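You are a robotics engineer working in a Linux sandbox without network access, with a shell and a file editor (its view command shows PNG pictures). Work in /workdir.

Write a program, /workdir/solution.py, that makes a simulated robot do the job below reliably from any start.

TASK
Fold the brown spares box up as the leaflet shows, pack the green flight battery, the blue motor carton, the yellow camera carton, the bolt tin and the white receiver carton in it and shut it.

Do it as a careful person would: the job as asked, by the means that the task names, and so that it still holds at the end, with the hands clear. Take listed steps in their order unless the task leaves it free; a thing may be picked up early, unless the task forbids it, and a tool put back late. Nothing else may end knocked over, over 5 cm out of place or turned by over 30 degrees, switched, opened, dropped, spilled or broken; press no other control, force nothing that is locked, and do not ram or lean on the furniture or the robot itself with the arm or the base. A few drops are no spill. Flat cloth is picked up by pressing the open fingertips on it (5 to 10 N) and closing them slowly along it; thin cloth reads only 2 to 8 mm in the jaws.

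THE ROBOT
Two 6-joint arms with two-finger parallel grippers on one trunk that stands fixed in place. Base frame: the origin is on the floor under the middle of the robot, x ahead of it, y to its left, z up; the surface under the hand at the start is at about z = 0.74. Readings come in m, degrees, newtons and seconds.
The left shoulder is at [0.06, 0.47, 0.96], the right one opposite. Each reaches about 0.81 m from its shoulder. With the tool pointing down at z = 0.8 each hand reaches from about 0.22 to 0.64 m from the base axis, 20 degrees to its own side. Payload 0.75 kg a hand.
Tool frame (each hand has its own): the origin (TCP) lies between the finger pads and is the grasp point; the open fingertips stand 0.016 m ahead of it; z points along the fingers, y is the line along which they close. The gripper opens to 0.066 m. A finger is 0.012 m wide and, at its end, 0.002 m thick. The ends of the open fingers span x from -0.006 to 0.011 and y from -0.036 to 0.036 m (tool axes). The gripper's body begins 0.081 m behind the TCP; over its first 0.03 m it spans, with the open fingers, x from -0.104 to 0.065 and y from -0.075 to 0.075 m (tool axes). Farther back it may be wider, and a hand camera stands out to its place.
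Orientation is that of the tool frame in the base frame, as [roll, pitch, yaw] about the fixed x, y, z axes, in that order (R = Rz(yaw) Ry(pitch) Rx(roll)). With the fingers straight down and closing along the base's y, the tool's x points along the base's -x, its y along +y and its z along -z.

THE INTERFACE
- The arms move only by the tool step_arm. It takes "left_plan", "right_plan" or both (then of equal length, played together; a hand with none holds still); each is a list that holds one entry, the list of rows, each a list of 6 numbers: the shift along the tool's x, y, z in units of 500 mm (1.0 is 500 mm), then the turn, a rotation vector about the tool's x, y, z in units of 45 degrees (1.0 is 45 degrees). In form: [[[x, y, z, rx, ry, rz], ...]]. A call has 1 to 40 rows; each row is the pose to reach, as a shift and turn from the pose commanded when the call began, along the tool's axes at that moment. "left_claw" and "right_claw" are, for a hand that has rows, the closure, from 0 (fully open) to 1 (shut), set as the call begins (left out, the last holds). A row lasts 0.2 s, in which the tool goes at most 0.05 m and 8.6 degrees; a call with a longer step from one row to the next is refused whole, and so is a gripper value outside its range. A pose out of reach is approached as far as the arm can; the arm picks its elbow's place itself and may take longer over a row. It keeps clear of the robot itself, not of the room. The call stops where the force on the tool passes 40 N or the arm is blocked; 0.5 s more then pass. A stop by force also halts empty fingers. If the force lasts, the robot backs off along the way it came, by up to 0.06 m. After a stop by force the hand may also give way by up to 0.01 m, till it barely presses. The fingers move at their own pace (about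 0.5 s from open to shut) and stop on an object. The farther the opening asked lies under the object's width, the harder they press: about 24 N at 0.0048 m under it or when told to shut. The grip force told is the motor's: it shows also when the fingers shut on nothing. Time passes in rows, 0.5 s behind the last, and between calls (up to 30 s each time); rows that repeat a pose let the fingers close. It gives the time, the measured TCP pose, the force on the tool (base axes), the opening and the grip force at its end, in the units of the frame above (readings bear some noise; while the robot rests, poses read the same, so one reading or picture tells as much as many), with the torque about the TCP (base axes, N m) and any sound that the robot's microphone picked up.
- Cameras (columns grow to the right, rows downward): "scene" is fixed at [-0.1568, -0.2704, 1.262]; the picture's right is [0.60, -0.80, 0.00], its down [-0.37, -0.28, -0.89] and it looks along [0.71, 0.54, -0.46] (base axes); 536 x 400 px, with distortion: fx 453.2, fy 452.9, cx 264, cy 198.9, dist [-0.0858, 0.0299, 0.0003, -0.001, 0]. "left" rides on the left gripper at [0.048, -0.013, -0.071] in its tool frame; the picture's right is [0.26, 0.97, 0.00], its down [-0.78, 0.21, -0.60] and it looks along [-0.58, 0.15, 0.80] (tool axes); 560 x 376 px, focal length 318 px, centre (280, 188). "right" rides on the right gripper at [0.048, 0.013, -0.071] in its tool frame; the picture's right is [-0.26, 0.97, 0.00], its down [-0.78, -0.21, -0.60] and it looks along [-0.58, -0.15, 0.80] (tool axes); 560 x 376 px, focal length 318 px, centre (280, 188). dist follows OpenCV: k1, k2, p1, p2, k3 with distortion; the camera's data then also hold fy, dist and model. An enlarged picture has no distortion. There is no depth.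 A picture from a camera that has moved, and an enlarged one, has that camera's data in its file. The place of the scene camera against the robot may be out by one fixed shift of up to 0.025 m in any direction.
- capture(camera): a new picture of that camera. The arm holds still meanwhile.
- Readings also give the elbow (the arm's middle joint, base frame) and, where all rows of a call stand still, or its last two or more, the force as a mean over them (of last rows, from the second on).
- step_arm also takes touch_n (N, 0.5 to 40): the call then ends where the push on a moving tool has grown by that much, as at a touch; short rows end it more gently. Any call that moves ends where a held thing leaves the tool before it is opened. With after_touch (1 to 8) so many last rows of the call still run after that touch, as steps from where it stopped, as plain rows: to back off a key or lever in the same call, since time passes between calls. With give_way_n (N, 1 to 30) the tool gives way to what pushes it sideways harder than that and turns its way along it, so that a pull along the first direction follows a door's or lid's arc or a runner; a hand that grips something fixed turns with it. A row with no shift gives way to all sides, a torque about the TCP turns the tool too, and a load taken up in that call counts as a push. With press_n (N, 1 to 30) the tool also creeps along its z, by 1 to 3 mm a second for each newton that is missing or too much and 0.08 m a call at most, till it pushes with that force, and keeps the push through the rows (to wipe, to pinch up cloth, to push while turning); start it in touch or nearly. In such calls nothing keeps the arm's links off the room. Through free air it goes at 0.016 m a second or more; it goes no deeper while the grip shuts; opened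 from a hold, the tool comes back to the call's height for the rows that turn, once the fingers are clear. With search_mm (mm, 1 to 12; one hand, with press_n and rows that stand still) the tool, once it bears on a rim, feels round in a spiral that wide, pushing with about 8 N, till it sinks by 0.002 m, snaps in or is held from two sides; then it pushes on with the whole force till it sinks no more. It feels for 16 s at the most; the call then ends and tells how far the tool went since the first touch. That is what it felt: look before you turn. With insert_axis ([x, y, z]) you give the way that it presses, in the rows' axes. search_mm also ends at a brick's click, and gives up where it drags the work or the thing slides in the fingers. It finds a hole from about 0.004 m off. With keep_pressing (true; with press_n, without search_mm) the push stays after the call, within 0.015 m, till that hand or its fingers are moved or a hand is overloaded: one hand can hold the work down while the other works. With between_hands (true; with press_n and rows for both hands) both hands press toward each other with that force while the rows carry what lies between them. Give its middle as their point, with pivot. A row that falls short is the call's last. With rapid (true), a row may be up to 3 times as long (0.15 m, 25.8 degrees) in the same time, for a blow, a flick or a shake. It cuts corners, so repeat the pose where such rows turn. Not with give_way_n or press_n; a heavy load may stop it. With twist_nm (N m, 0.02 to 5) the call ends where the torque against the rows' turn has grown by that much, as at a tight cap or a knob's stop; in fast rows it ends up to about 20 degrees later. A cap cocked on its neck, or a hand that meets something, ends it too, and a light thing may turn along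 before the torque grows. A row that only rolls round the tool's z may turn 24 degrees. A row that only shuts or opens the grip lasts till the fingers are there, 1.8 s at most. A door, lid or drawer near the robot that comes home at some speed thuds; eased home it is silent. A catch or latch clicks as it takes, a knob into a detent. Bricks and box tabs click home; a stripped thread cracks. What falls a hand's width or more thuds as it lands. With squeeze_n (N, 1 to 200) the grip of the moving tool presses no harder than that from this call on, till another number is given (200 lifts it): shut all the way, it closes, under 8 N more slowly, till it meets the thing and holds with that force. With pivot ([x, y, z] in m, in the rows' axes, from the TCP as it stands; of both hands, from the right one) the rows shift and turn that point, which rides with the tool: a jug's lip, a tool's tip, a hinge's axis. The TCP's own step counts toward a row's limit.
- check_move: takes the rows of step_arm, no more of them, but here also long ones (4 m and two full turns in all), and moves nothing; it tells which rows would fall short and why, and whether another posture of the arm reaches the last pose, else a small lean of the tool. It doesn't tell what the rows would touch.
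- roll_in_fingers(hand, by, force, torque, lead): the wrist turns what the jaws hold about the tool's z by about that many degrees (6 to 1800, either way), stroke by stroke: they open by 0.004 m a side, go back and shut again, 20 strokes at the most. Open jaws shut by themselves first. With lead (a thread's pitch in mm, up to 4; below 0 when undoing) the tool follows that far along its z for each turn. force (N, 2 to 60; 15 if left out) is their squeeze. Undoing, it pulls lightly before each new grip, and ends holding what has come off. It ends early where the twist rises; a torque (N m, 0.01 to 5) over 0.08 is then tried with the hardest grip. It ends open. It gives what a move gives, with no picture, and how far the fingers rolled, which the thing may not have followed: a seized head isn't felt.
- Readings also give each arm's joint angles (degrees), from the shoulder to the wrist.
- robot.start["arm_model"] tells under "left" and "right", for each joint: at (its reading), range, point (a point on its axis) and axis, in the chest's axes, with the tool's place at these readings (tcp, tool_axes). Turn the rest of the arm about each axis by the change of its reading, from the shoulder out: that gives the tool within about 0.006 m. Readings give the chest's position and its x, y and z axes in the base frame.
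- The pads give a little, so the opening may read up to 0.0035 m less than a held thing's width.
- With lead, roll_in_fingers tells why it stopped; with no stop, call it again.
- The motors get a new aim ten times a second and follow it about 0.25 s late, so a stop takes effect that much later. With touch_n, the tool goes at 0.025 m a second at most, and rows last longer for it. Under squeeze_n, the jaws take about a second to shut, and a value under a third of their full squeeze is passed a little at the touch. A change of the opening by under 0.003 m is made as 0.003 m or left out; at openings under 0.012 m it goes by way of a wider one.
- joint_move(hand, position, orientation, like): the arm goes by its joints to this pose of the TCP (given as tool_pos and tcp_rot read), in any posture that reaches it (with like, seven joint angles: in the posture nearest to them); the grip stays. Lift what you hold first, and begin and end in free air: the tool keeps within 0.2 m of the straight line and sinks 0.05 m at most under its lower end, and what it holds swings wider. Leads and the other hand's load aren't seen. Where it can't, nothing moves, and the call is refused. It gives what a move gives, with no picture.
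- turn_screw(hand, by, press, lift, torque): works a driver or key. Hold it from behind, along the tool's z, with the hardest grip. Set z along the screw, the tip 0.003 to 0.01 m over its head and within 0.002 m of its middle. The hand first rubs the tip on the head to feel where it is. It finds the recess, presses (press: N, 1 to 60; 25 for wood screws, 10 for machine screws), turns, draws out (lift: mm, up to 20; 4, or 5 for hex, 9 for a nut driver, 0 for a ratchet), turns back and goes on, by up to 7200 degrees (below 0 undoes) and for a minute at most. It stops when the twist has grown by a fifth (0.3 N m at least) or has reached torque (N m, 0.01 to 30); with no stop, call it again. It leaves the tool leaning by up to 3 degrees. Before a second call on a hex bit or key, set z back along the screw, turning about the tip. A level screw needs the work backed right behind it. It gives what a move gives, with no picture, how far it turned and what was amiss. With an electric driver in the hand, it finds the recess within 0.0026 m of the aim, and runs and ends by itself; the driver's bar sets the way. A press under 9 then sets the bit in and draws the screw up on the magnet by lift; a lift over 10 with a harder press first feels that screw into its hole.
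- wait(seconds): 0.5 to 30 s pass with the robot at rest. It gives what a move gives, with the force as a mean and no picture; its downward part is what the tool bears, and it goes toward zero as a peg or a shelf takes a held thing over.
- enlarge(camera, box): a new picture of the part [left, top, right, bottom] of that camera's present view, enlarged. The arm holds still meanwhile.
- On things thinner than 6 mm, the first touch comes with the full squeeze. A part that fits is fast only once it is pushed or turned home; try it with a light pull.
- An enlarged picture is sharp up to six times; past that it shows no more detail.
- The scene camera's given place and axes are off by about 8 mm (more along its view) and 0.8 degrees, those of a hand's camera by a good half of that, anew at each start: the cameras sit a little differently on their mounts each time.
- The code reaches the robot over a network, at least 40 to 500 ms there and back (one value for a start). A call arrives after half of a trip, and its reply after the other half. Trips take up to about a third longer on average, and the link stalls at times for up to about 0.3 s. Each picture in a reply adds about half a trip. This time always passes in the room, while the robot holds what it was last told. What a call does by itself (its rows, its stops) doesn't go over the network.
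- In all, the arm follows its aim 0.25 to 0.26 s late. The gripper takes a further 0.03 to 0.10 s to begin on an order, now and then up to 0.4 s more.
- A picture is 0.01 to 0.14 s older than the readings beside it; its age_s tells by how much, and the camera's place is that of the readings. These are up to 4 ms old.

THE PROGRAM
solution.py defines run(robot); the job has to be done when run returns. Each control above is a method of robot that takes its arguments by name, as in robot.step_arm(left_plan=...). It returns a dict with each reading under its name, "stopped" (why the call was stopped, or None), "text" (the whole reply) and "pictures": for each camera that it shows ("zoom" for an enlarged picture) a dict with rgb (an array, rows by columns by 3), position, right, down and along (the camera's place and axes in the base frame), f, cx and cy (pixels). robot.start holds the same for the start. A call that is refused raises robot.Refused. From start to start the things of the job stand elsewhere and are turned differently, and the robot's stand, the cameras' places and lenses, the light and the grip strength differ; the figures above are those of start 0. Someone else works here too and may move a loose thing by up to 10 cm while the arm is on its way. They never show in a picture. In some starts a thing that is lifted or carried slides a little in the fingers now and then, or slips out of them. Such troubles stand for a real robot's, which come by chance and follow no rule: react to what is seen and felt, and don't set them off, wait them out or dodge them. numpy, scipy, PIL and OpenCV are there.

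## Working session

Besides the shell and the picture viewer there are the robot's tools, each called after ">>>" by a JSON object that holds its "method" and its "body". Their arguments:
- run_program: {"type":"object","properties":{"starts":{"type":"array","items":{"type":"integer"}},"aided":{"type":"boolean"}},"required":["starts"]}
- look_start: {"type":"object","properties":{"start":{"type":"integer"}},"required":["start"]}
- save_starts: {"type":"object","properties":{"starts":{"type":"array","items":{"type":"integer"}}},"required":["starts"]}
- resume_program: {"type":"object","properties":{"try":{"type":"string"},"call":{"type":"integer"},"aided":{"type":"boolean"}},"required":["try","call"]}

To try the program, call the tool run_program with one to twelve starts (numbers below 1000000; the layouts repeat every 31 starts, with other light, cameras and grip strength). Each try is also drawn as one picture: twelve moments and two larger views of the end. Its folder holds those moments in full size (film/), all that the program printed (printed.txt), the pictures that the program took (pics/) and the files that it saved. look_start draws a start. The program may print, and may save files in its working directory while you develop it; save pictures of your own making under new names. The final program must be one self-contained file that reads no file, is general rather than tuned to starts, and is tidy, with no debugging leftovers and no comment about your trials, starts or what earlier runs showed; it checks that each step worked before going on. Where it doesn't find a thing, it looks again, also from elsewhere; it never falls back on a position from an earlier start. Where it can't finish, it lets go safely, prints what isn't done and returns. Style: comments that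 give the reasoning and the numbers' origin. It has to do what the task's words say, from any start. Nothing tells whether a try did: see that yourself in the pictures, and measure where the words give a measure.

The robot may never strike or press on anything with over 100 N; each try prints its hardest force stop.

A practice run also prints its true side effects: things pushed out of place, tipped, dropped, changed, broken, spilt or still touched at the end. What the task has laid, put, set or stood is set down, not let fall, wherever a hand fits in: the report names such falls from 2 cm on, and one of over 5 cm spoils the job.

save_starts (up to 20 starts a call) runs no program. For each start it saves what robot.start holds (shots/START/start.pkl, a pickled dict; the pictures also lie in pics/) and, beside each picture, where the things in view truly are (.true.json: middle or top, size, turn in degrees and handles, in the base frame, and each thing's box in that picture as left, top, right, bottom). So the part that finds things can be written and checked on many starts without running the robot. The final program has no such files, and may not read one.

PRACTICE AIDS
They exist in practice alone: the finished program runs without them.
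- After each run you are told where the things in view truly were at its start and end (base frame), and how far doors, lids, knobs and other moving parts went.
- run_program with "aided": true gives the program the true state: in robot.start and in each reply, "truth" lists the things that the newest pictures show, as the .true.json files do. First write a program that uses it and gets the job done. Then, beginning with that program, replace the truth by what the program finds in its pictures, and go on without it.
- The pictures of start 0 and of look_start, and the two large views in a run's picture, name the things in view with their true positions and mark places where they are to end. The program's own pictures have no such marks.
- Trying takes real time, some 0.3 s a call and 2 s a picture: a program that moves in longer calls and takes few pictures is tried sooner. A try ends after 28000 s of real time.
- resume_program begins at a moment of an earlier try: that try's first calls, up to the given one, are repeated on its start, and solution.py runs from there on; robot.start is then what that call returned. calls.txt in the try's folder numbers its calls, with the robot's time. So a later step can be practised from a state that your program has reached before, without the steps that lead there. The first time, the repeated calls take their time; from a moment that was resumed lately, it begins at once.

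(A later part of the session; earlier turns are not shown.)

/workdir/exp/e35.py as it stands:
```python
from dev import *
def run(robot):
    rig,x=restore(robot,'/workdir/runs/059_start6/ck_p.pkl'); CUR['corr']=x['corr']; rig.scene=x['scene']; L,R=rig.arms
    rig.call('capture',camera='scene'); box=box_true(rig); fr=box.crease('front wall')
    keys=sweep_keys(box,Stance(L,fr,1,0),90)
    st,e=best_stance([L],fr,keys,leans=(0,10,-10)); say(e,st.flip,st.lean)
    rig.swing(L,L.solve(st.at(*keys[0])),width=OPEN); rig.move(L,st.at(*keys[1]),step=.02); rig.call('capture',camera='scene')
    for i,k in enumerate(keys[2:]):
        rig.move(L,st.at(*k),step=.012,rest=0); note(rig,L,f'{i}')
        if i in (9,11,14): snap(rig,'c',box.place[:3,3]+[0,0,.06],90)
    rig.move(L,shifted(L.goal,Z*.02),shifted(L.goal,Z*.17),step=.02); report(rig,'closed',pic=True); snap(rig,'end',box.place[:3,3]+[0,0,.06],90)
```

```bash
cd /workdir && ls && wc -l src/* exp/dev.py exp/e35.py exp/e36.py
```

```text
an1.py
an2.py
an3.py
an4.py
b
build.py
cal1.pkl
exp
l
m0.png
m1.png
parts.txt
pics
runs
sheet.py
shots
solution.py
src
start0
tools_rect.py
  239 src/arm.py
   56 src/blank.py
   65 src/box.py
  335 src/fold.py
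  124 src/kin.py
   91 src/pack.py
  190 src/see.py
   19 src/shut.py
   47 src/survey.py
   89 exp/dev.py
   11 exp/e35.py
   42 exp/e36.py
 1308 total
```

```bash
cd /workdir && cat src/kin.py src/arm.py
```

```text
import numpy as np
import cv2
from scipy.optimize import least_squares
from scipy.spatial.transform import Rotation as Rot

MM = 1e-3
X, Y, Z = np.eye(3)


# ---------------------------------------------------------------- geometry

def unit(v):
    v = np.asarray(v, float)
    return v / np.linalg.norm(v)


def rot(axis, deg):
    return cv2.Rodrigues(unit(axis) * np.radians(deg))[0]


def rotvec(R):
    return Rot.from_matrix(R).as_rotvec()


def pose(R=None, p=(0, 0, 0)):
    T = np.eye(4)
    if R is not None:
        T[:3, :3] = R
    T[:3, 3] = p
    return T


def inv(T):
    return pose(T[:3, :3].T, -T[:3, :3].T @ T[:3, 3])


def apply(T, points):
    return np.asarray(points, float) @ T[:3, :3].T + T[:3, 3]


def nudge(x):
    """The pose of a shift x[:3] (m) and a rotation vector x[3:] (radians)."""
    return pose(cv2.Rodrigues(np.array(x[3:6], float))[0], x[:3])


def hinge(point, axis, deg):
    R = rot(axis, deg)
    return pose(R, point - R @ np.asarray(point, float))


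def shifted(T, d):
    return pose(T[:3, :3], T[:3, 3] + d)


def gap(A, B):
    """Distance (m) and angle (degrees) between two poses."""
    c = (np.trace(A[:3, :3].T @ B[:3, :3]) - 1) / 2
    return np.linalg.norm(A[:3, 3] - B[:3, 3]), np.degrees(np.arccos(np.clip(c, -1, 1)))


def blend(A, B, t, about=(0, 0, 0)):
    """The pose at t between A and B; the point 'about' (tool axes) goes straight."""
    R = A[:3, :3] @ cv2.Rodrigues(t * rotvec(A[:3, :3].T @ B[:3, :3]))[0]
    return pose(R, (1 - t) * apply(A, about) + t * apply(B, about) - R @ about)


def spin(i, a):
    """Rotation by a (radians) about the coordinate axis i."""
    j, k = (i + 1) % 3, (i + 2) % 3
    R = np.eye(3)
    R[j, j] = R[k, k] = np.cos(a)
    R[k, j] = np.sin(a)
    R[j, k] = -R[k, j]
    return R


class Chain:
    """Kinematics of one arm. The link lengths are those of robot.start["arm_model"];
    its third joint is fixed and left out. The right arm mirrors the left."""

    UPPER, FORE, HAND = np.array([0.06, 0, 0.3]), 0.3, 0.2
    FLANGE = np.array([[0, 0, 1.0], [0, 1, 0], [-1, 0, 0]])

    def __init__(self, side, start):
        model = start["arm_model"][side]
        self.sign = -1.0 if side == "left" else 1.0
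        self.shoulder = np.add(model["point"][1], start["chest position"])
        self.limits = np.radians(np.delete(model["range"], 2, 0))

    def links(self, q):
        """Tool pose, joint axes and a point on each axis."""
        s = self.sign
        waist = spin(2, s * q[0])
        elbow = self.shoulder + waist @ spin(1, q[1]) @ self.UPPER
        fore = waist @ spin(1, q[1] + q[2] - np.pi / 2)
        wrist = elbow + fore[:, 0] * self.FORE
        rolled = fore @ spin(0, s * q[3])
        hand = rolled @ spin(1, q[4]) @ spin(0, s * q[5])
        axes = [s * Z, waist[:, 1], waist[:, 1], s * fore[:, 0], rolled[:, 1], s * hand[:, 0]]
        points = [self.shoulder, self.shoulder, elbow, wrist, wrist, wrist]
        return pose(hand @ self.FLANGE, wrist + hand[:, 0] * self.HAND), np.array(axes), np.array(points)

    def forward(self, q):
        return self.links(q)[0]

    def inverse(self, T, near=None):
        """Joint angles for T with the elbow up, or None. Of the two wrist postures it takes
        the one nearest to 'near', else the one with the wrist bent down."""
        s = self.sign
        w = T[:3, 3] - T[:3, 2] * self.HAND - self.shoulder
        heading, r, d = np.arctan2(w[1], w[0]), np.hypot(w[0], w[1]), np.linalg.norm(w)
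        upper = np.linalg.norm(self.UPPER)
        c = (upper ** 2 + d ** 2 - self.FORE ** 2) / (2 * upper * d)
        if abs(c) > 1:
            return None
        lean = np.arctan2(r, w[2]) - np.arccos(c) - np.arctan2(self.UPPER[0], self.UPPER[2])
        elbow = spin(1, lean) @ self.UPPER
        pitch = np.arctan2(elbow[2] - w[2], r - elbow[0])
        M = (spin(2, heading) @ spin(1, pitch)).T @ T[:3, :3] @ self.FLANGE.T
        both = [np.array([s * heading, lean, pitch - lean + np.pi / 2,
                          s * np.arctan2(k * M[1, 0], -k * M[2, 0]),
                          k * np.arccos(np.clip(M[0, 0], -1, 1)),
                          s * np.arctan2(k * M[0, 1], k * M[0, 2])]) for k in (1, -1)]
        return both[0] if near is None else min(both, key=lambda q: np.abs(q - near).sum())
from kin import *
# ---------------------------------------------------------------- the arms

class Trouble(Exception):
    """A step did not work."""


class Stopped(Trouble):
    """The robot ended a move by itself."""


class Slipped(Stopped):
    """What the fingers held has left them."""


# The fingers as the scene camera shows them (tool axes, m): each ends in an edge 10 mm wide and
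# 1.3 mm thick, 16 mm ahead of the TCP. From there back the inner face falls away by 0.095, the
# outer face by 0.43, and the two narrow sides by 0.2 (+x) and 0.35 (-x).
TIP = np.array([3.6, 0, 16]) * MM
OPEN = 66 * MM


def finger(k, width=OPEN):
    """The middle of the inner edge of the fingertip on the side k (+1 or -1) of the tool's y."""
    return TIP + [0, k * width / 2, 0]


def claw_for(width):
    return float(np.clip(1 - width / OPEN, 0, 1))


def tool(point, at, along, across):
    """Tool pose with its own 'point' at 'at', the fingers along 'along', y near 'across'."""
    z = unit(along)
    y = unit(across - z * np.dot(across, z))
    R = np.c_[np.cross(y, z), y, z]
    return pose(R, at - R @ point)


class Arm:
    """One arm, driven by where its fingers truly are.

    A joint comes to rest short of its command by its friction and its sag, both measured from
    commands and readings in free air, so every row is sent that much farther. The zero errors
    of the joints and the camera's seat are found anew at each start (see calibrate)."""

    FRICTION = np.radians([0.16, 1.09, 0.43, 0.08, 0.16, 0.11])
    SAG = np.radians([0, 2.75, 1.8, 2.07, 2.45, 0])  # per metre of level lever
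    STIFFNESS = np.array([170, 195, 300, 75, 135, 10.0])  # N m per radian
    press, press_at = 0.0, TIP  # newtons with which this point of the tool bears down
    drag = np.zeros(3)  # how hard it pulls along the table meanwhile, as a share of that
    lost = False  # after a stop the commanded pose is known to some millimetres only

    def __init__(self, side, start):
        self.side = side
        self.chain = Chain(side, start)
        self.zero = np.zeros(6)   # true joint angles less the readings
        self.seat = np.eye(4)     # true tool frame in the frame that the joints give
        self.read(start)
        self.told_mount = inv(self.reading) @ camera_pose(start["pictures"][side])
        self.mount = self.told_mount
        self.command = self.reading
        self.aim = self.q         # joint angles last aimed at
        self.slack = np.zeros(6)  # where each joint stands in its friction band, -1 to 1
        self.drift = np.zeros(3)  # what the command has to lie beside the model's

    def read(self, reply):
        R = Rot.from_euler("xyz", reply[self.side + "_tcp_rot"], degrees=True).as_matrix()
        self.reading = pose(R, reply[self.side + "_tool_pos"])
        coarse = np.radians(np.delete(reply[self.side + "_joint angles"], 2))
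        fine = self.chain.inverse(self.reading, coarse)
        self.q = fine if fine is not None and np.abs(fine - coarse).max() < 0.03 else coarse
        self.width = reply[self.side + "_gripper_width"]
        self.force = np.array(reply[self.side + "_ft_force"])

    def true(self, q):
        return self.chain.forward(q + self.zero) @ self.seat

    @property
    def now(self):
        return self.true(self.q)

    @property
    def goal(self):
        return self.true(self.aim)

    def solve(self, T, near=None):
        q = self.chain.inverse(T @ inv(self.seat), near)
        return None if q is None else q - self.zero

    def margin(self, q):
        """How many degrees q keeps from the joints' ends, a straight elbow (11.3) and the
        wrist's singular posture; below 0 it should not be used."""
        if q is None:
            return -180.0
        low, high = self.chain.limits.T
        return np.degrees(min((q - low).min() - 0.07, (high - q).min() - 0.07, q[2] - 0.40, q[4] - 0.14))

    def sag(self, q):
        T, axes, points = self.chain.links(q)
        loads = np.array([points[3]] * 3 + [T[:3, 3]] * 3)
        return self.SAG * (np.cross(loads - points, Z) * axes).sum(1)

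    def lean(self, q):
        """How far each joint is to be sent beyond q for the hand to bear down."""
        T, axes, points = self.chain.links(q)
        force = self.press * (self.drag - Z)
        return np.cross(axes, apply(T, self.press_at) - points) @ force / self.STIFFNESS

    def lead(self, q, slack):
        """How far each joint is to be sent ahead for its friction. The shoulder's grows with the
        arm's weight on it; where the hand bears down, the table carries much of that."""
        wrist = self.chain.links(q)[2][3] - self.chain.shoulder
        lead = self.FRICTION * slack
        lead[1] *= (0.33 + 1.8 * np.hypot(*wrist[:2])) * (1 - min(self.press / 17, 1) * (0.7 if slack[1] < 0 else 0.2))
        return lead

    def rows(self, path, loaded):
        """Commands for a path of joint angles. Under load the reading lags on purpose, so the
        path goes on from the last aim; in free air it goes on from the reading."""
        last, slack, out = self.aim if loaded else self.q, self.slack, []
        for q in path:
            slack = np.clip(slack + (q - last) / np.radians(0.1), -1, 1)
            T = self.chain.forward(q + self.sag(q) + self.lean(q) + self.lead(q, slack))
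            out.append((shifted(T, self.drift), q, slack))
            last = q
        return out


class Rig:
    """The robot with both its arms."""

    ROW, TURN = 0.048, 8.3  # the most that a row may go, m and degrees

    def __init__(self, robot):
        self.robot = robot
        self.left, self.right = self.arms = [Arm(s, robot.start) for s in ("left", "right")]
        self.text = ""

    def call(self, name, **args):
        reply = getattr(self.robot, name)(**args)
        if "left_tool_pos" in reply:
            for arm in self.arms:
                arm.read(reply)
            self.text += reply["text"]
        return reply

    def jump(self, arm, q):
        """Go by the joints, in free air. It also makes the commanded pose known exactly."""
        T = arm.chain.forward(q + arm.sag(q))
        self.call("joint_move", hand=arm.side, position=T[:3, 3].tolist(),
                  orientation=Rot.from_matrix(T[:3, :3]).as_euler("xyz", degrees=True).tolist(),
                  like=np.insert(np.degrees(q), 2, 0).tolist())
        arm.command, arm.aim, arm.drift, arm.lost = T, q, np.zeros(3), False
        arm.slack = np.clip((q - arm.q) / arm.FRICTION, -1, 1)

    def play(self, paths, width=None, loaded=False, rest=1, **options):
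        """Send {arm: joint angles for each row}."""
        n = max(len(p) for p in paths.values()) + rest
        plans = {a: a.rows(list(p) + [p[-1]] * (n - len(p)), loaded) for a, p in paths.items()}
        steps = {a: [] for a in plans}
        for i in range(n):  # split the rows that the friction's lead has made too long
            before = {a: plans[a][i - 1][0] if i else a.command for a in plans}
            parts = max(int(max(np.divide(gap(before[a], plans[a][i][0]), (self.ROW, self.TURN)))) + 1
                        for a in plans)
            for a in plans:
                T, q, slack = plans[a][i]
                steps[a] += [(blend(before[a], T, (k + 1) / parts), q, slack) for k in range(parts)]
        for a, w in (width or {}).items():
            options[a.side + "_claw"] = claw_for(w)
        for first in range(0, len(next(iter(steps.values()))), 40):
            args = dict(options)
            for a in steps:
                moves = [inv(a.command) @ s[0] for s in steps[a][first:first + 40]]
                args[a.side + "_plan"] = [[np.r_[D[:3, 3] / 0.5, np.degrees(rotvec(D[:3, :3])) / 45].tolist()
                                           for D in moves]]
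            stopped = self.call("step_arm", **args)["stopped"]
            if stopped:  # both hands' commands are now their measured poses
                for a in self.arms:
                    a.command, a.aim = a.chain.forward(a.q + a.sag(a.q)), a.q
                    a.slack, a.press, a.lost = np.zeros(6), 0.0, True
                raise (Slipped if "left the tool" in stopped else Stopped)(stopped)
            for a in steps:
                a.command, a.aim, a.slack = steps[a][first:first + 40][-1]

    def trace(self, arm, poses, step=0.01, about=TIP):
        """Joint angles along straight lines through the poses, 'step' m (or 300 degrees
        for each metre of it) a row."""
        T, q, path = arm.goal, arm.aim, []
        for goal in poses:
            d = np.linalg.norm(apply(goal, about) - apply(T, about))
            n = int(max(d / step, gap(T, goal)[1] / min(7.0, 500 * step))) + 1
            for k in range(n):
                q = arm.solve(blend(T, goal, (k + 1) / n, about), q)
                if q is None:
                    raise Trouble(f"the {arm.side} hand does not reach {goal[:3, 3].round(3)}")
                path.append(q)
            T = goal
        return path

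    def move(self, arm, *poses, step=0.01, about=TIP, width=None, **options):
        return self.play({arm: self.trace(arm, poses, step, about)},
                         None if width is None else {arm: width}, **options)

    def swing(self, arm, q, width=None):
        """A free move, straight in the joints."""
        n = 1
        while True:
            path = [arm.aim + (q - arm.aim) * k / n for k in range(n + 1)]
            T = [arm.true(p) for p in path]
            if all(np.all(np.less(gap(a, b), (0.035, 7.5))) for a, b in zip(T, T[1:])):
                break
            n += 1 + n // 4
        return self.play({arm: path[1:]}, None if width is None else {arm: width})

    def settle(self, arm, within=1 * MM, about=TIP, tries=4):
        """In free air, bring the reading to the aim; returns what is left."""
        for i in range(tries + 1):
            off = apply(arm.goal, about) - apply(arm.now, about)
            if np.linalg.norm(off) < within or i == tries:
                return off
            arm.drift = np.clip(arm.drift + 0.6 * off, -0.02, 0.02)
            self.play({arm: [arm.aim]})

    def grip(self, arm, width, rows=3, **options):
        return self.play({arm: [arm.aim] * rows}, {arm: width}, loaded=True, rest=0, **options)

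    def look(self, arm):
        """A picture of the hand's camera, with the joint angles at which it was taken."""
        shot = dict(self.call("capture", camera=arm.side)["pictures"][arm.side])
        q = arm.chain.inverse(camera_pose(shot) @ inv(arm.told_mount), arm.q)
        shot["q"] = arm.q if q is None else q
        shot["pose"] = arm.true(shot["q"]) @ arm.mount
        return shot


def camera_pose(shot):
    U, _, V = np.linalg.svd(np.c_[shot["right"], shot["down"], shot["along"]])
    return pose(U @ V, shot["position"])
```

```bash
cd /workdir && cat src/box.py src/fold.py
```

```text
from see import *
# ---------------------------------------------------------------- the box

def mirrored(half):
    return list(half) + [(-x, y) for x, y in half[::-1]]


def panel_table():
    """name: (parent, a point of the crease, the way the flat panel leaves it, outline), in mm on
    the flat blank, from a rectified picture of it. The origin is the middle of the floor, on the
    table; y runs toward the lid."""
    table = {
        "floor": (None, (0, 0), (0, 1), mirrored([(96.5, -91.5), (96.5, 91.5)])),
        "front wall": ("floor", (0, -91.5), (0, -1), mirrored([(98.3, -142.6), (98.3, -91.5)])),
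        "wall top": ("front wall", (0, -142.6), (0, -1), mirrored([(94.3, -148.9), (94.3, -142.6)])),
        "inner wall": ("wall top", (0, -148.9), (0, -1),
                       mirrored([(36, -200), (38, -203), (69, -203), (71, -200), (90.8, -200), (94, -148.9)])),
        "back wall": ("floor", (0, 91.5), (0, 1), mirrored([(96.5, 91.5), (96.5, 142.5)])),
        "lid": ("back wall", (0, 142.5), (0, 1), mirrored([(92.7, 142.5), (92.7, 315.5)])),
        "lid flap": ("lid", (0, 315.5), (0, 1), mirrored([(87, 315.5), (76, 359.6)])),
    }
    ear = [(100.3, 88), (146, 88), (146, 128), (136.5, 148), (100.3, 148)]
    wing = [(92, 149.6), (101, 151.3), (109.5, 157), (118, 167.5), (127, 182), (135, 197.5), (135, 293), (92, 309.6)]
    for name, s in (("right", 1), ("left", -1)):
        def placed(outline, t=1):
            return [(s * x, t * y) for x, y in outline][::s * t]
        table[name + " side"] = ("floor", (s * 96.5, 0), (s, 0), placed([(96.5, -89.2), (148, -89.2), (148, 89.2), (96.5, 89.2)]))
        table[name + " front ear"] = (name + " side", (s * 123, -88), (0, -1), placed(ear, -1))
        table[name + " back ear"] = (name + " side", (s * 123, 88), (0, 1), placed(ear))
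        table[name + " lid wing"] = ("lid", (s * 92, 245), (s, 0), placed(wing))
    return table


class Panel:
    def __init__(self, parent, point, outward, outline):
        self.parent, self.outline = parent, np.array(outline) * MM
        x = np.r_[outward, 0.0]
        # The crease's frame: x leaves it along the flat panel, z is up. Card bends at its middle.
        self.crease = pose(np.c_[x, np.cross(Z, x), Z], np.r_[np.array(point) * MM, CARD / 2])
        self.length = ((np.array(outline) - point) @ outward).max()

    def folded(self, angle):
        return self.crease @ pose(spin(1, -np.radians(angle))) @ inv(self.crease)


PANELS = {name: Panel(*row) for name, row in panel_table().items()}


class Box:
    """Where the box is and how far each crease is bent."""

    def __init__(self, place, angles=None):
        self.place = place
        self.angle = dict.fromkeys(PANELS, 0.0) | (angles or {})

    def bent(self, angles):
        return Box(self.place, self.angle | angles)

    def frame(self, name):
        """Takes points of the flat blank to where they are on this panel."""
        panel = PANELS[name]
        return self.place if panel.parent is None else self.frame(panel.parent) @ panel.folded(self.angle[name])

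    def crease(self, name):
        return self.frame(PANELS[name].parent) @ PANELS[name].crease
from box import *
# ---------------------------------------------------------------- folding

class Stance:
    """A hand that works across a crease: the jaws close at right angles to it.

    Places are in mm from the crease: x outward, z up. 'roll' tips the hand's top inward, about
    the crease. Free choices, made for the arm's sake: which finger is the outer one ('flip'),
    the place along the crease, and a lean about the line along which the jaws close."""

    INNER, MIDDLE, OUTER = -1, 0, 1

    def __init__(self, arm, frame, flip, lean, along=0):
        self.arm, self.frame, self.flip, self.lean, self.along = arm, frame, flip, lean, along

    def tip(self, which, width):
        """The lowest point of that fingertip; its edge is 10 mm wide."""
        return finger(which * self.flip, width * MM) + X * 5 * MM * np.clip(-self.lean / 5, -1, 1)

    def at(self, which, x, z, roll, width):
        R = self.frame[:3, :3] @ spin(1, -np.radians(roll))
        R = tool(np.zeros(3), np.zeros(3), -R[:, 2], self.flip * R[:, 0])[:3, :3] @ spin(1, np.radians(self.lean))
        return pose(R, apply(self.frame, np.array([x, self.along, z]) * MM) - R @ self.tip(which, width))

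    def where(self, which):
        """x and z of a fingertip, as the readings have it."""
        return apply(inv(self.frame) @ self.arm.now, self.tip(which, self.arm.width / MM))[::2] / MM

    def ease(self, keys):
        return ease(self.arm, [self.at(*key) for key in keys]) - abs(self.lean) / 5


def ease(arm, poses):
    """The least margin of the joints over the poses; more than 20 degrees is of no use."""
    q, least = None, 20.0
    for T in poses:
        q = arm.solve(T, q)
        if q is None:
            return -180.0
        least = min(least, arm.margin(q))
    return least


def best_stance(arms, frame, keys, places=(0,), leans=(0, 10, -10, 20, -20, 30, -30, 40, -40)):
    options = [Stance(arm, frame, flip, lean, along) for arm in arms for flip in (1, -1)
               for lean in leans for along in places]
    scores = [s.ease(keys) - abs(s.along) / 20 for s in options]
    return options[int(np.argmax(scores))], max(scores)


def polar(r, angle, out=0.0):
    """The point r mm up a panel that stands at this angle, 'out' mm off its outer side."""
    a = np.radians(angle)
    return r * np.cos(a) + out * np.sin(a), r * np.sin(a) - out * np.cos(a)


PRESS = 17  # N on the fingertip that holds the blank down


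def bear(rig, st, which, x, z, roll, width, force=PRESS):
    """Set one fingertip down at x, z and press with it. Returns where the readings have it."""
    arm, tip = st.arm, st.tip(which, width)
    arm.press, arm.drag = 0, np.zeros(3)
    path = rig.trace(arm, [st.at(which, x, z + 4, roll, width), st.at(which, x, z, roll, width)], 0.005, tip)
    rig.play({arm: path}, loaded=True, rest=0)
    arm.press, arm.press_at = force, tip
    rig.play({arm: [arm.aim]}, loaded=True, rest=0)
    return st.where(which)


class Rocker:
    """A hand whose inner fingertip pins the blank beside a crease while the hand rolls about that
    tip and the jaws move. Both jaws move alike, so the hand has to go along with them."""

    def __init__(self, rig, st, back, wide, height):
        self.rig, self.st, self.arm, self.roll = rig, st, st.arm, 0.0
        flat = height < 3
        if st.arm.lost:
            rig.jump(st.arm, st.arm.solve(st.at(st.INNER, -back, height + 55, 0, wide), st.arm.q))
        rig.move(st.arm, st.at(st.INNER, -back, height + 18, 0, wide), st.at(st.INNER, -back, height + 8, 0, wide),
                 step=0.015, width=wide * MM, squeeze_n=200)
        x, z = -back - 0.7 * (st.where(st.INNER)[0] + back), 0.0
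        if flat:  # feel the card and the table, so that the outer tip just grazes the table
            z = bear(rig, st, st.INNER, x, 0, 0, wide, 8)[1]
            table = bear(rig, st, st.OUTER, x + wide, z - 3, -5, wide, 8)[1]
            self.roll = np.degrees((table + 0.1 - z) / wide)
        self.x, self.z = bear(rig, st, st.INNER, x, z, self.roll, wide)
        note(rig, st, f"down {self.roll:.1f}")

    @property
    def width(self):
        return self.arm.width / MM

    def to(self, roll, width, shut=0.0, squeeze=7, pace=3.5, press=PRESS):
        """Roll while the jaws go to 'width'; they are told to shut by 'shut' mm more. Under 8 N
        they close 2.8 mm in a row, and they open faster than the arm can follow."""
        st, arm = self.st, self.arm
        for _ in range(2):
            n = int(max(abs(roll - self.roll) / pace, (self.width - width) / 2.8)) + 1
            path = [arm.aim]
            for k in range(1, n + 1):
                w = width if width > self.width else self.width + (width - self.width) * k / n
                path.append(arm.solve(st.at(st.INNER, self.x, self.z, self.roll + (roll - self.roll) * k / n, w), path[-1]))
                if path[-1] is None:
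                    raise Trouble(f"the {arm.side} hand cannot roll there")
            arm.press, arm.press_at = press, st.tip(st.INNER, width)
            # While the jaws squeeze, a pull inward moves their load from the pinning finger to the outer one.
            arm.drag = -st.frame[:3, 0] * (0.33 if shut else 0)
            try:
                self.rig.play({arm: path[1:]}, {arm: (width - shut) * MM}, loaded=True, rest=0, squeeze_n=squeeze)
                self.roll = roll
                break
            except Slipped:  # the panel's edge has begun to slide on the finger, as it has to
                x, z = st.where(st.OUTER) - st.where(st.INNER)
                self.roll = np.degrees(np.arctan2(z, x))
        note(self.rig, st, f"{roll:.0f}/{width:.0f}")

    def leave(self, steep):
        """Open in steps: a rolled hand that opens at once rams its lower fingertip into the table.
        The blank stays pinned until the panel has sprung back. A steep panel needs the hand rolled
        back to get free; a low one would be dragged down by that."""
        for _ in range(5):
            width = min(self.width + min(9 / max(np.sin(np.radians(self.roll)), 0.1), 22), 66)
            self.to(min(self.roll, 74 - width) if steep else self.roll, width, squeeze=200, pace=8, press=10)
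            if width > 62:
                break
        self.arm.press = 0
        self.rig.move(self.arm, self.arm.goal @ pose(p=-Z * 0.025), step=0.015, rest=0)
        note(self.rig, self.st, "left")


def sprung(angle):
    """Where a crease comes to rest after it was bent this far."""
    return 0.6 * (angle - 13)


def carried(length, back, up, roll):
    """The opening at this roll if the panel's edge sticks to the outer finger 'up' mm above the tip."""
    a = np.radians(roll)
    along, across = back * np.cos(a), back * np.sin(a) + up
    return along + np.sqrt(max(length ** 2 - across ** 2, 0))


def peel(rig, st, length):
    """Raise a flat panel: the outer fingertip grips its 3 mm cut edge and carries it round."""
    back = min(8, 59.5 - length)
    hand = Rocker(rig, st, back, min(back + length + 7, 66), 0)
    level = hand.roll
    hand.to(level, back + length, 8, 11)
    hand.to(level + 4, hand.width, 8, 11, pace=1)
    hand.to(20, hand.width - 1, 7, 11)
    hand.to(42, hand.width - 3.5, 5, 9)
    hand.leave(False)


def bend(rig, st, length, angle, most):
    """Take a panel that stands off the table on to 'most' degrees. A low one is first carried by
    its edge, since it slides on the finger only when 50 degrees steeper than the hand's roll.
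    Then the outer tip pushes it round the crease."""
    edge, height = polar(length, angle, 1.5)
    back = min(61.5 - edge, length + 4)
    hand = Rocker(rig, st, back, 66, height)
    r = 0.62 * back
    ways = [np.add(polar(r, a, 1.5), (back, -3)) for a in np.linspace(90, most, 2 + int((most - 90) / 30))]
    ways = [(np.degrees(np.arctan2(v, u)), np.hypot(u, v)) for u, v in ways]
    if angle < 55:
        hand.to(0, back + edge, 5)
        for roll in (22, 44):
            hand.to(roll, max(carried(length, back, height - 3, roll), hand.width - 10), 3)
        steeper = np.degrees(np.arcsin(min((0.7 * back + height - 3) / length, 1)))
        if steeper < 42:
            ways, most = [], 44 + steeper
        else:
            ways = [(44, back * np.sin(np.radians(most - 5)) / np.sin(np.radians(most - 49)))]
    for roll, width in ways:
        while hand.width > width + 2:
            before = hand.width
            share = min(1, 12 / (before - width))
            hand.to(hand.roll + (roll - hand.roll) * share, before + (width - before) * share)
            if hand.width > before - 0.4 * share * (before - width):
                break
    hand.leave(most > 120)


def pin(rig, arm, point):
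    """Hold the blank down at this point with both open fingertips."""
    out = unit((point - arm.chain.shoulder) * [1, 1, 0])
    options = [[tool(TIP + X * 5 * MM, point + Z * z, rot(np.cross(out, Z), lean) @ -Z, np.cross(Z, out)) for z in (0.08, 0.01, 0)]
               for lean in (10, 20, 30, 40, 50)]
    above, near, down = max(options, key=lambda poses: ease(arm, poses) - 10 * np.linalg.norm(poses[0][:2, 2]))
    rig.swing(arm, arm.solve(above), width=OPEN)
    rig.move(arm, near, step=0.02)
    rig.move(arm, down, step=0.005, rest=0)
    arm.press, arm.press_at, arm.drag = 14, TIP, np.zeros(3)
    rig.play({arm: [arm.aim]}, loaded=True)


def unpin(rig, arm):
    arm.press = 0
    rig.move(arm, shifted(arm.goal, Z * 0.01), shifted(arm.goal, Z * 0.08), step=0.015, loaded=True)


def holding(box, name, point, toward, flip, lean):
    """The tool pose that pinches this point of a panel (mm on the flat blank), with the fingers
    pointing 'toward' along the panel and leaning in its plane."""
    along = spin(2, np.radians(lean)) @ np.r_[toward, 0.0]
    return box.frame(name) @ tool(TIP, np.r_[np.array(point) * MM, CARD / 2], along, flip * Z)


def fold_ear(rig, arm, box, name, most=160):
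    """A push on an ear only slides the light blank, so the jaws take the ear and turn it."""
    side = PANELS[name].parent
    sx, sy = np.sign(PANELS[name].crease[:2, 3])
    start = box.angle[name]

    def poses(flip, lean):
        def at(ear, wall, height=130):
            return holding(box.bent({name: ear, side: wall}), name, (sx * height, sy * 128), (-sx, 0), flip, lean)
        turn = [at(a, 86) for a in np.linspace(start, most, 12)]
        back = [at(a, 86) for a in np.linspace(most, sprung(most), 6)]
        return [at(start, 84, 175), at(start, 84)], turn + back, [at(sprung(most), 86, 175)]

    score, flip, lean = max((ease(arm, sum(poses(f, a), [])) - abs(a) / 3, f, a) for f in (1, -1) for a in (0, 10, -10, 20, -20))
    if score < -5:
        raise Trouble(f"the {name} is out of reach")
    down, turn, up = poses(flip, lean)
    rig.swing(arm, arm.solve(down[0]), width=30 * MM)
    rig.move(arm, down[1], step=0.015, rest=0)
    rig.grip(arm, 0, squeeze_n=10)
    note(rig, arm, f"held {score:.0f} {flip} {lean}")
    rig.move(arm, *turn[:12], step=0.016)
    note(rig, arm, "most")
    rig.move(arm, *turn[12:], step=0.016)
    note(rig, arm, "back")
    rig.grip(arm, 24 * MM, rows=1, squeeze_n=200)
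    rig.move(arm, *up, step=0.02, rest=0)


def raise_front(rig, arm, box):
    """Take the standing inner wall and carry the front wall up by it."""
    top, inner = box.angle["wall top"], box.angle["inner wall"]

    def poses(flip, lean, most):
        def at(front, reach=184):
            angles = {"front wall": front, "inner wall": min(inner, 155 - top - front)}
            return shifted(holding(box.bent(angles), "inner wall", (0, -reach), (0, 1), flip, lean), -Z * 2 * MM * (front > start))
        start = box.angle["front wall"]
        return ([at(start, 235), at(start)], [at(a) for a in np.linspace(start, most, 8)],
                [at(a) for a in np.linspace(most, sprung(most), 4)], [at(sprung(most), 225)])

    score, *way = max((ease(arm, sum(poses(f, a, m), [])) - abs(a) / 5 + m / 2, f, a, m)
                      for f in (1, -1) for a in (0, 10, -10, 20, -20, 30, -30) for m in (85, 95))
    down, up, back, away = poses(*way)
    rig.swing(arm, arm.solve(down[0]), width=30 * MM)
    rig.move(arm, down[1], step=0.015, rest=0)
    rig.grip(arm, 0, squeeze_n=24)
    note(rig, arm, f"held {score:.0f} {way}")
    rig.move(arm, *up, step=0.012)
    note(rig, arm, "most")
    rig.move(arm, *back, step=0.015)
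    note(rig, arm, "back")
    rig.grip(arm, 24 * MM, rows=1, squeeze_n=200)
    rig.move(arm, *away, step=0.02, rest=0)


def roll_over(rig, arm, box):
    st, _ = best_stance([arm], box.crease("front wall"), [(1, 70, 36, -38, 48), (1, 2, 36, -38, 48), (1, 2, 22, 0, 10)], leans=(0, 10, -10))
    rig.swing(arm, arm.solve(st.at(st.OUTER, 85, 80, -38, 48)), width=48 * MM)
    rig.move(arm, st.at(st.OUTER, 70, 36, -38, 48), step=0.015, rest=0)
    for x in (30, -2):
        rig.move(arm, st.at(st.OUTER, x, 36, -38, 48), step=0.008, about=st.tip(1, 48))
        note(rig, arm, f"x {x}")
    for z, roll, w, sq in ((28, -33, 38, 7), (20, -24, 31, 7), (19, -10, 21, 7), (22, 0, 20, 7), (24, 3, 29, 200), (11, 5, 29, 200), (13, -3, 0, 24)):
        rig.move(arm, st.at(st.OUTER, -1 if sq == 7 else 0, z, roll, max(w, 9)), step=0.004, about=st.tip(1, w), width=w * MM, squeeze_n=sq, loaded=True)
        note(rig, arm, f"z {z}")
        if z < 15:
            snap(rig, 'z', box.place[:3, 3] + [0, .09, .03], 45)
    rig.grip(arm, 0, squeeze_n=24)
    note(rig, arm, "squeezed")
    rig.grip(arm, 14 * MM, rows=2, squeeze_n=200)
    note(rig, arm, "open")
    snap(rig, 'sq', box.place[:3, 3] + [0, .09, .03], 45)
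    rig.grip(arm, 30 * MM, rows=2, squeeze_n=200)
    note(rig, arm, "open")
    rig.move(arm, st.at(st.MIDDLE, -3, 90, 0, 24), step=0.015)


def take_front(rig, arm, box, goal=None):
    """Grip the double front wall from above; with a goal, slide the box there."""
    keys = [(0, -3.2, 75, 0, 30), (0, -3.2, 16, 0, 30)]
    frames = [box.crease("front wall")] + ([] if goal is None else [Box(goal).crease("front wall")])
    _, flip, lean = max((min(Stance(arm, f, flip, lean).ease(keys) for f in frames), flip, lean)
                        for flip in (1, -1) for lean in (0, 10, -10, 20, -20))
    st = Stance(arm, frames[0], flip, lean)
    rig.swing(arm, arm.solve(st.at(*keys[0])), width=30 * MM)
    rig.move(arm, st.at(*keys[1]), step=0.015, rest=0)
    rig.grip(arm, 0, rows=4, squeeze_n=200)
    if goal is not None:
        st.frame = frames[1]
        rig.move(arm, st.at(*keys[1]), step=0.01)
    return st


def let_go(rig, st):
    rig.grip(st.arm, 30 * MM, rows=1, squeeze_n=200)
    rig.move(st.arm, st.at(0, -3.2, 80, 0, 30), step=0.02, rest=0)


def note(*a):
    pass


def raise_back(rig, arm, box):
    """Tip the box over its back hinge while the table holds the lid."""
    pivot, axis = box.crease("back wall")[:3, 3], box.place[:3, 0]

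    def poses(flip, lean):
        st = Stance(arm, box.crease("front wall"), flip, lean)
        held = st.at(0, -3.2, 16, 0, 30)
        return [st.at(0, -3.2, 75, 0, 30)] + [shifted(hinge(pivot, axis, -a) @ held, Z * 3 * MM * min(a, 1)) for a in range(0, 91, 10)]

    score, *way = max((ease(arm, poses(f, a)) - abs(a) / 5, f, a) for f in (1, -1) for a in range(-40, 41, 10))
    above, *turn = poses(*way)
    rig.swing(arm, arm.solve(above), width=30 * MM)
    rig.move(arm, turn[0], step=0.015, rest=0)
    rig.grip(arm, 0, rows=4, squeeze_n=200)
    note(rig, arm, f"held {score:.0f} {way}")
    for part in (turn[1:4], turn[4:7], turn[7:]):
        rig.move(arm, *part, step=0.02)
        note(rig, arm, "up")
    snap(rig, 'up', box.place[:3, 3] + [0, -.1, .05], 130)
    rig.move(arm, *turn[-2::-1], step=0.02)
    note(rig, arm, "down")
    rig.grip(arm, 30 * MM, rows=1, squeeze_n=200)
    rig.move(arm, above, step=0.02, rest=0)
```

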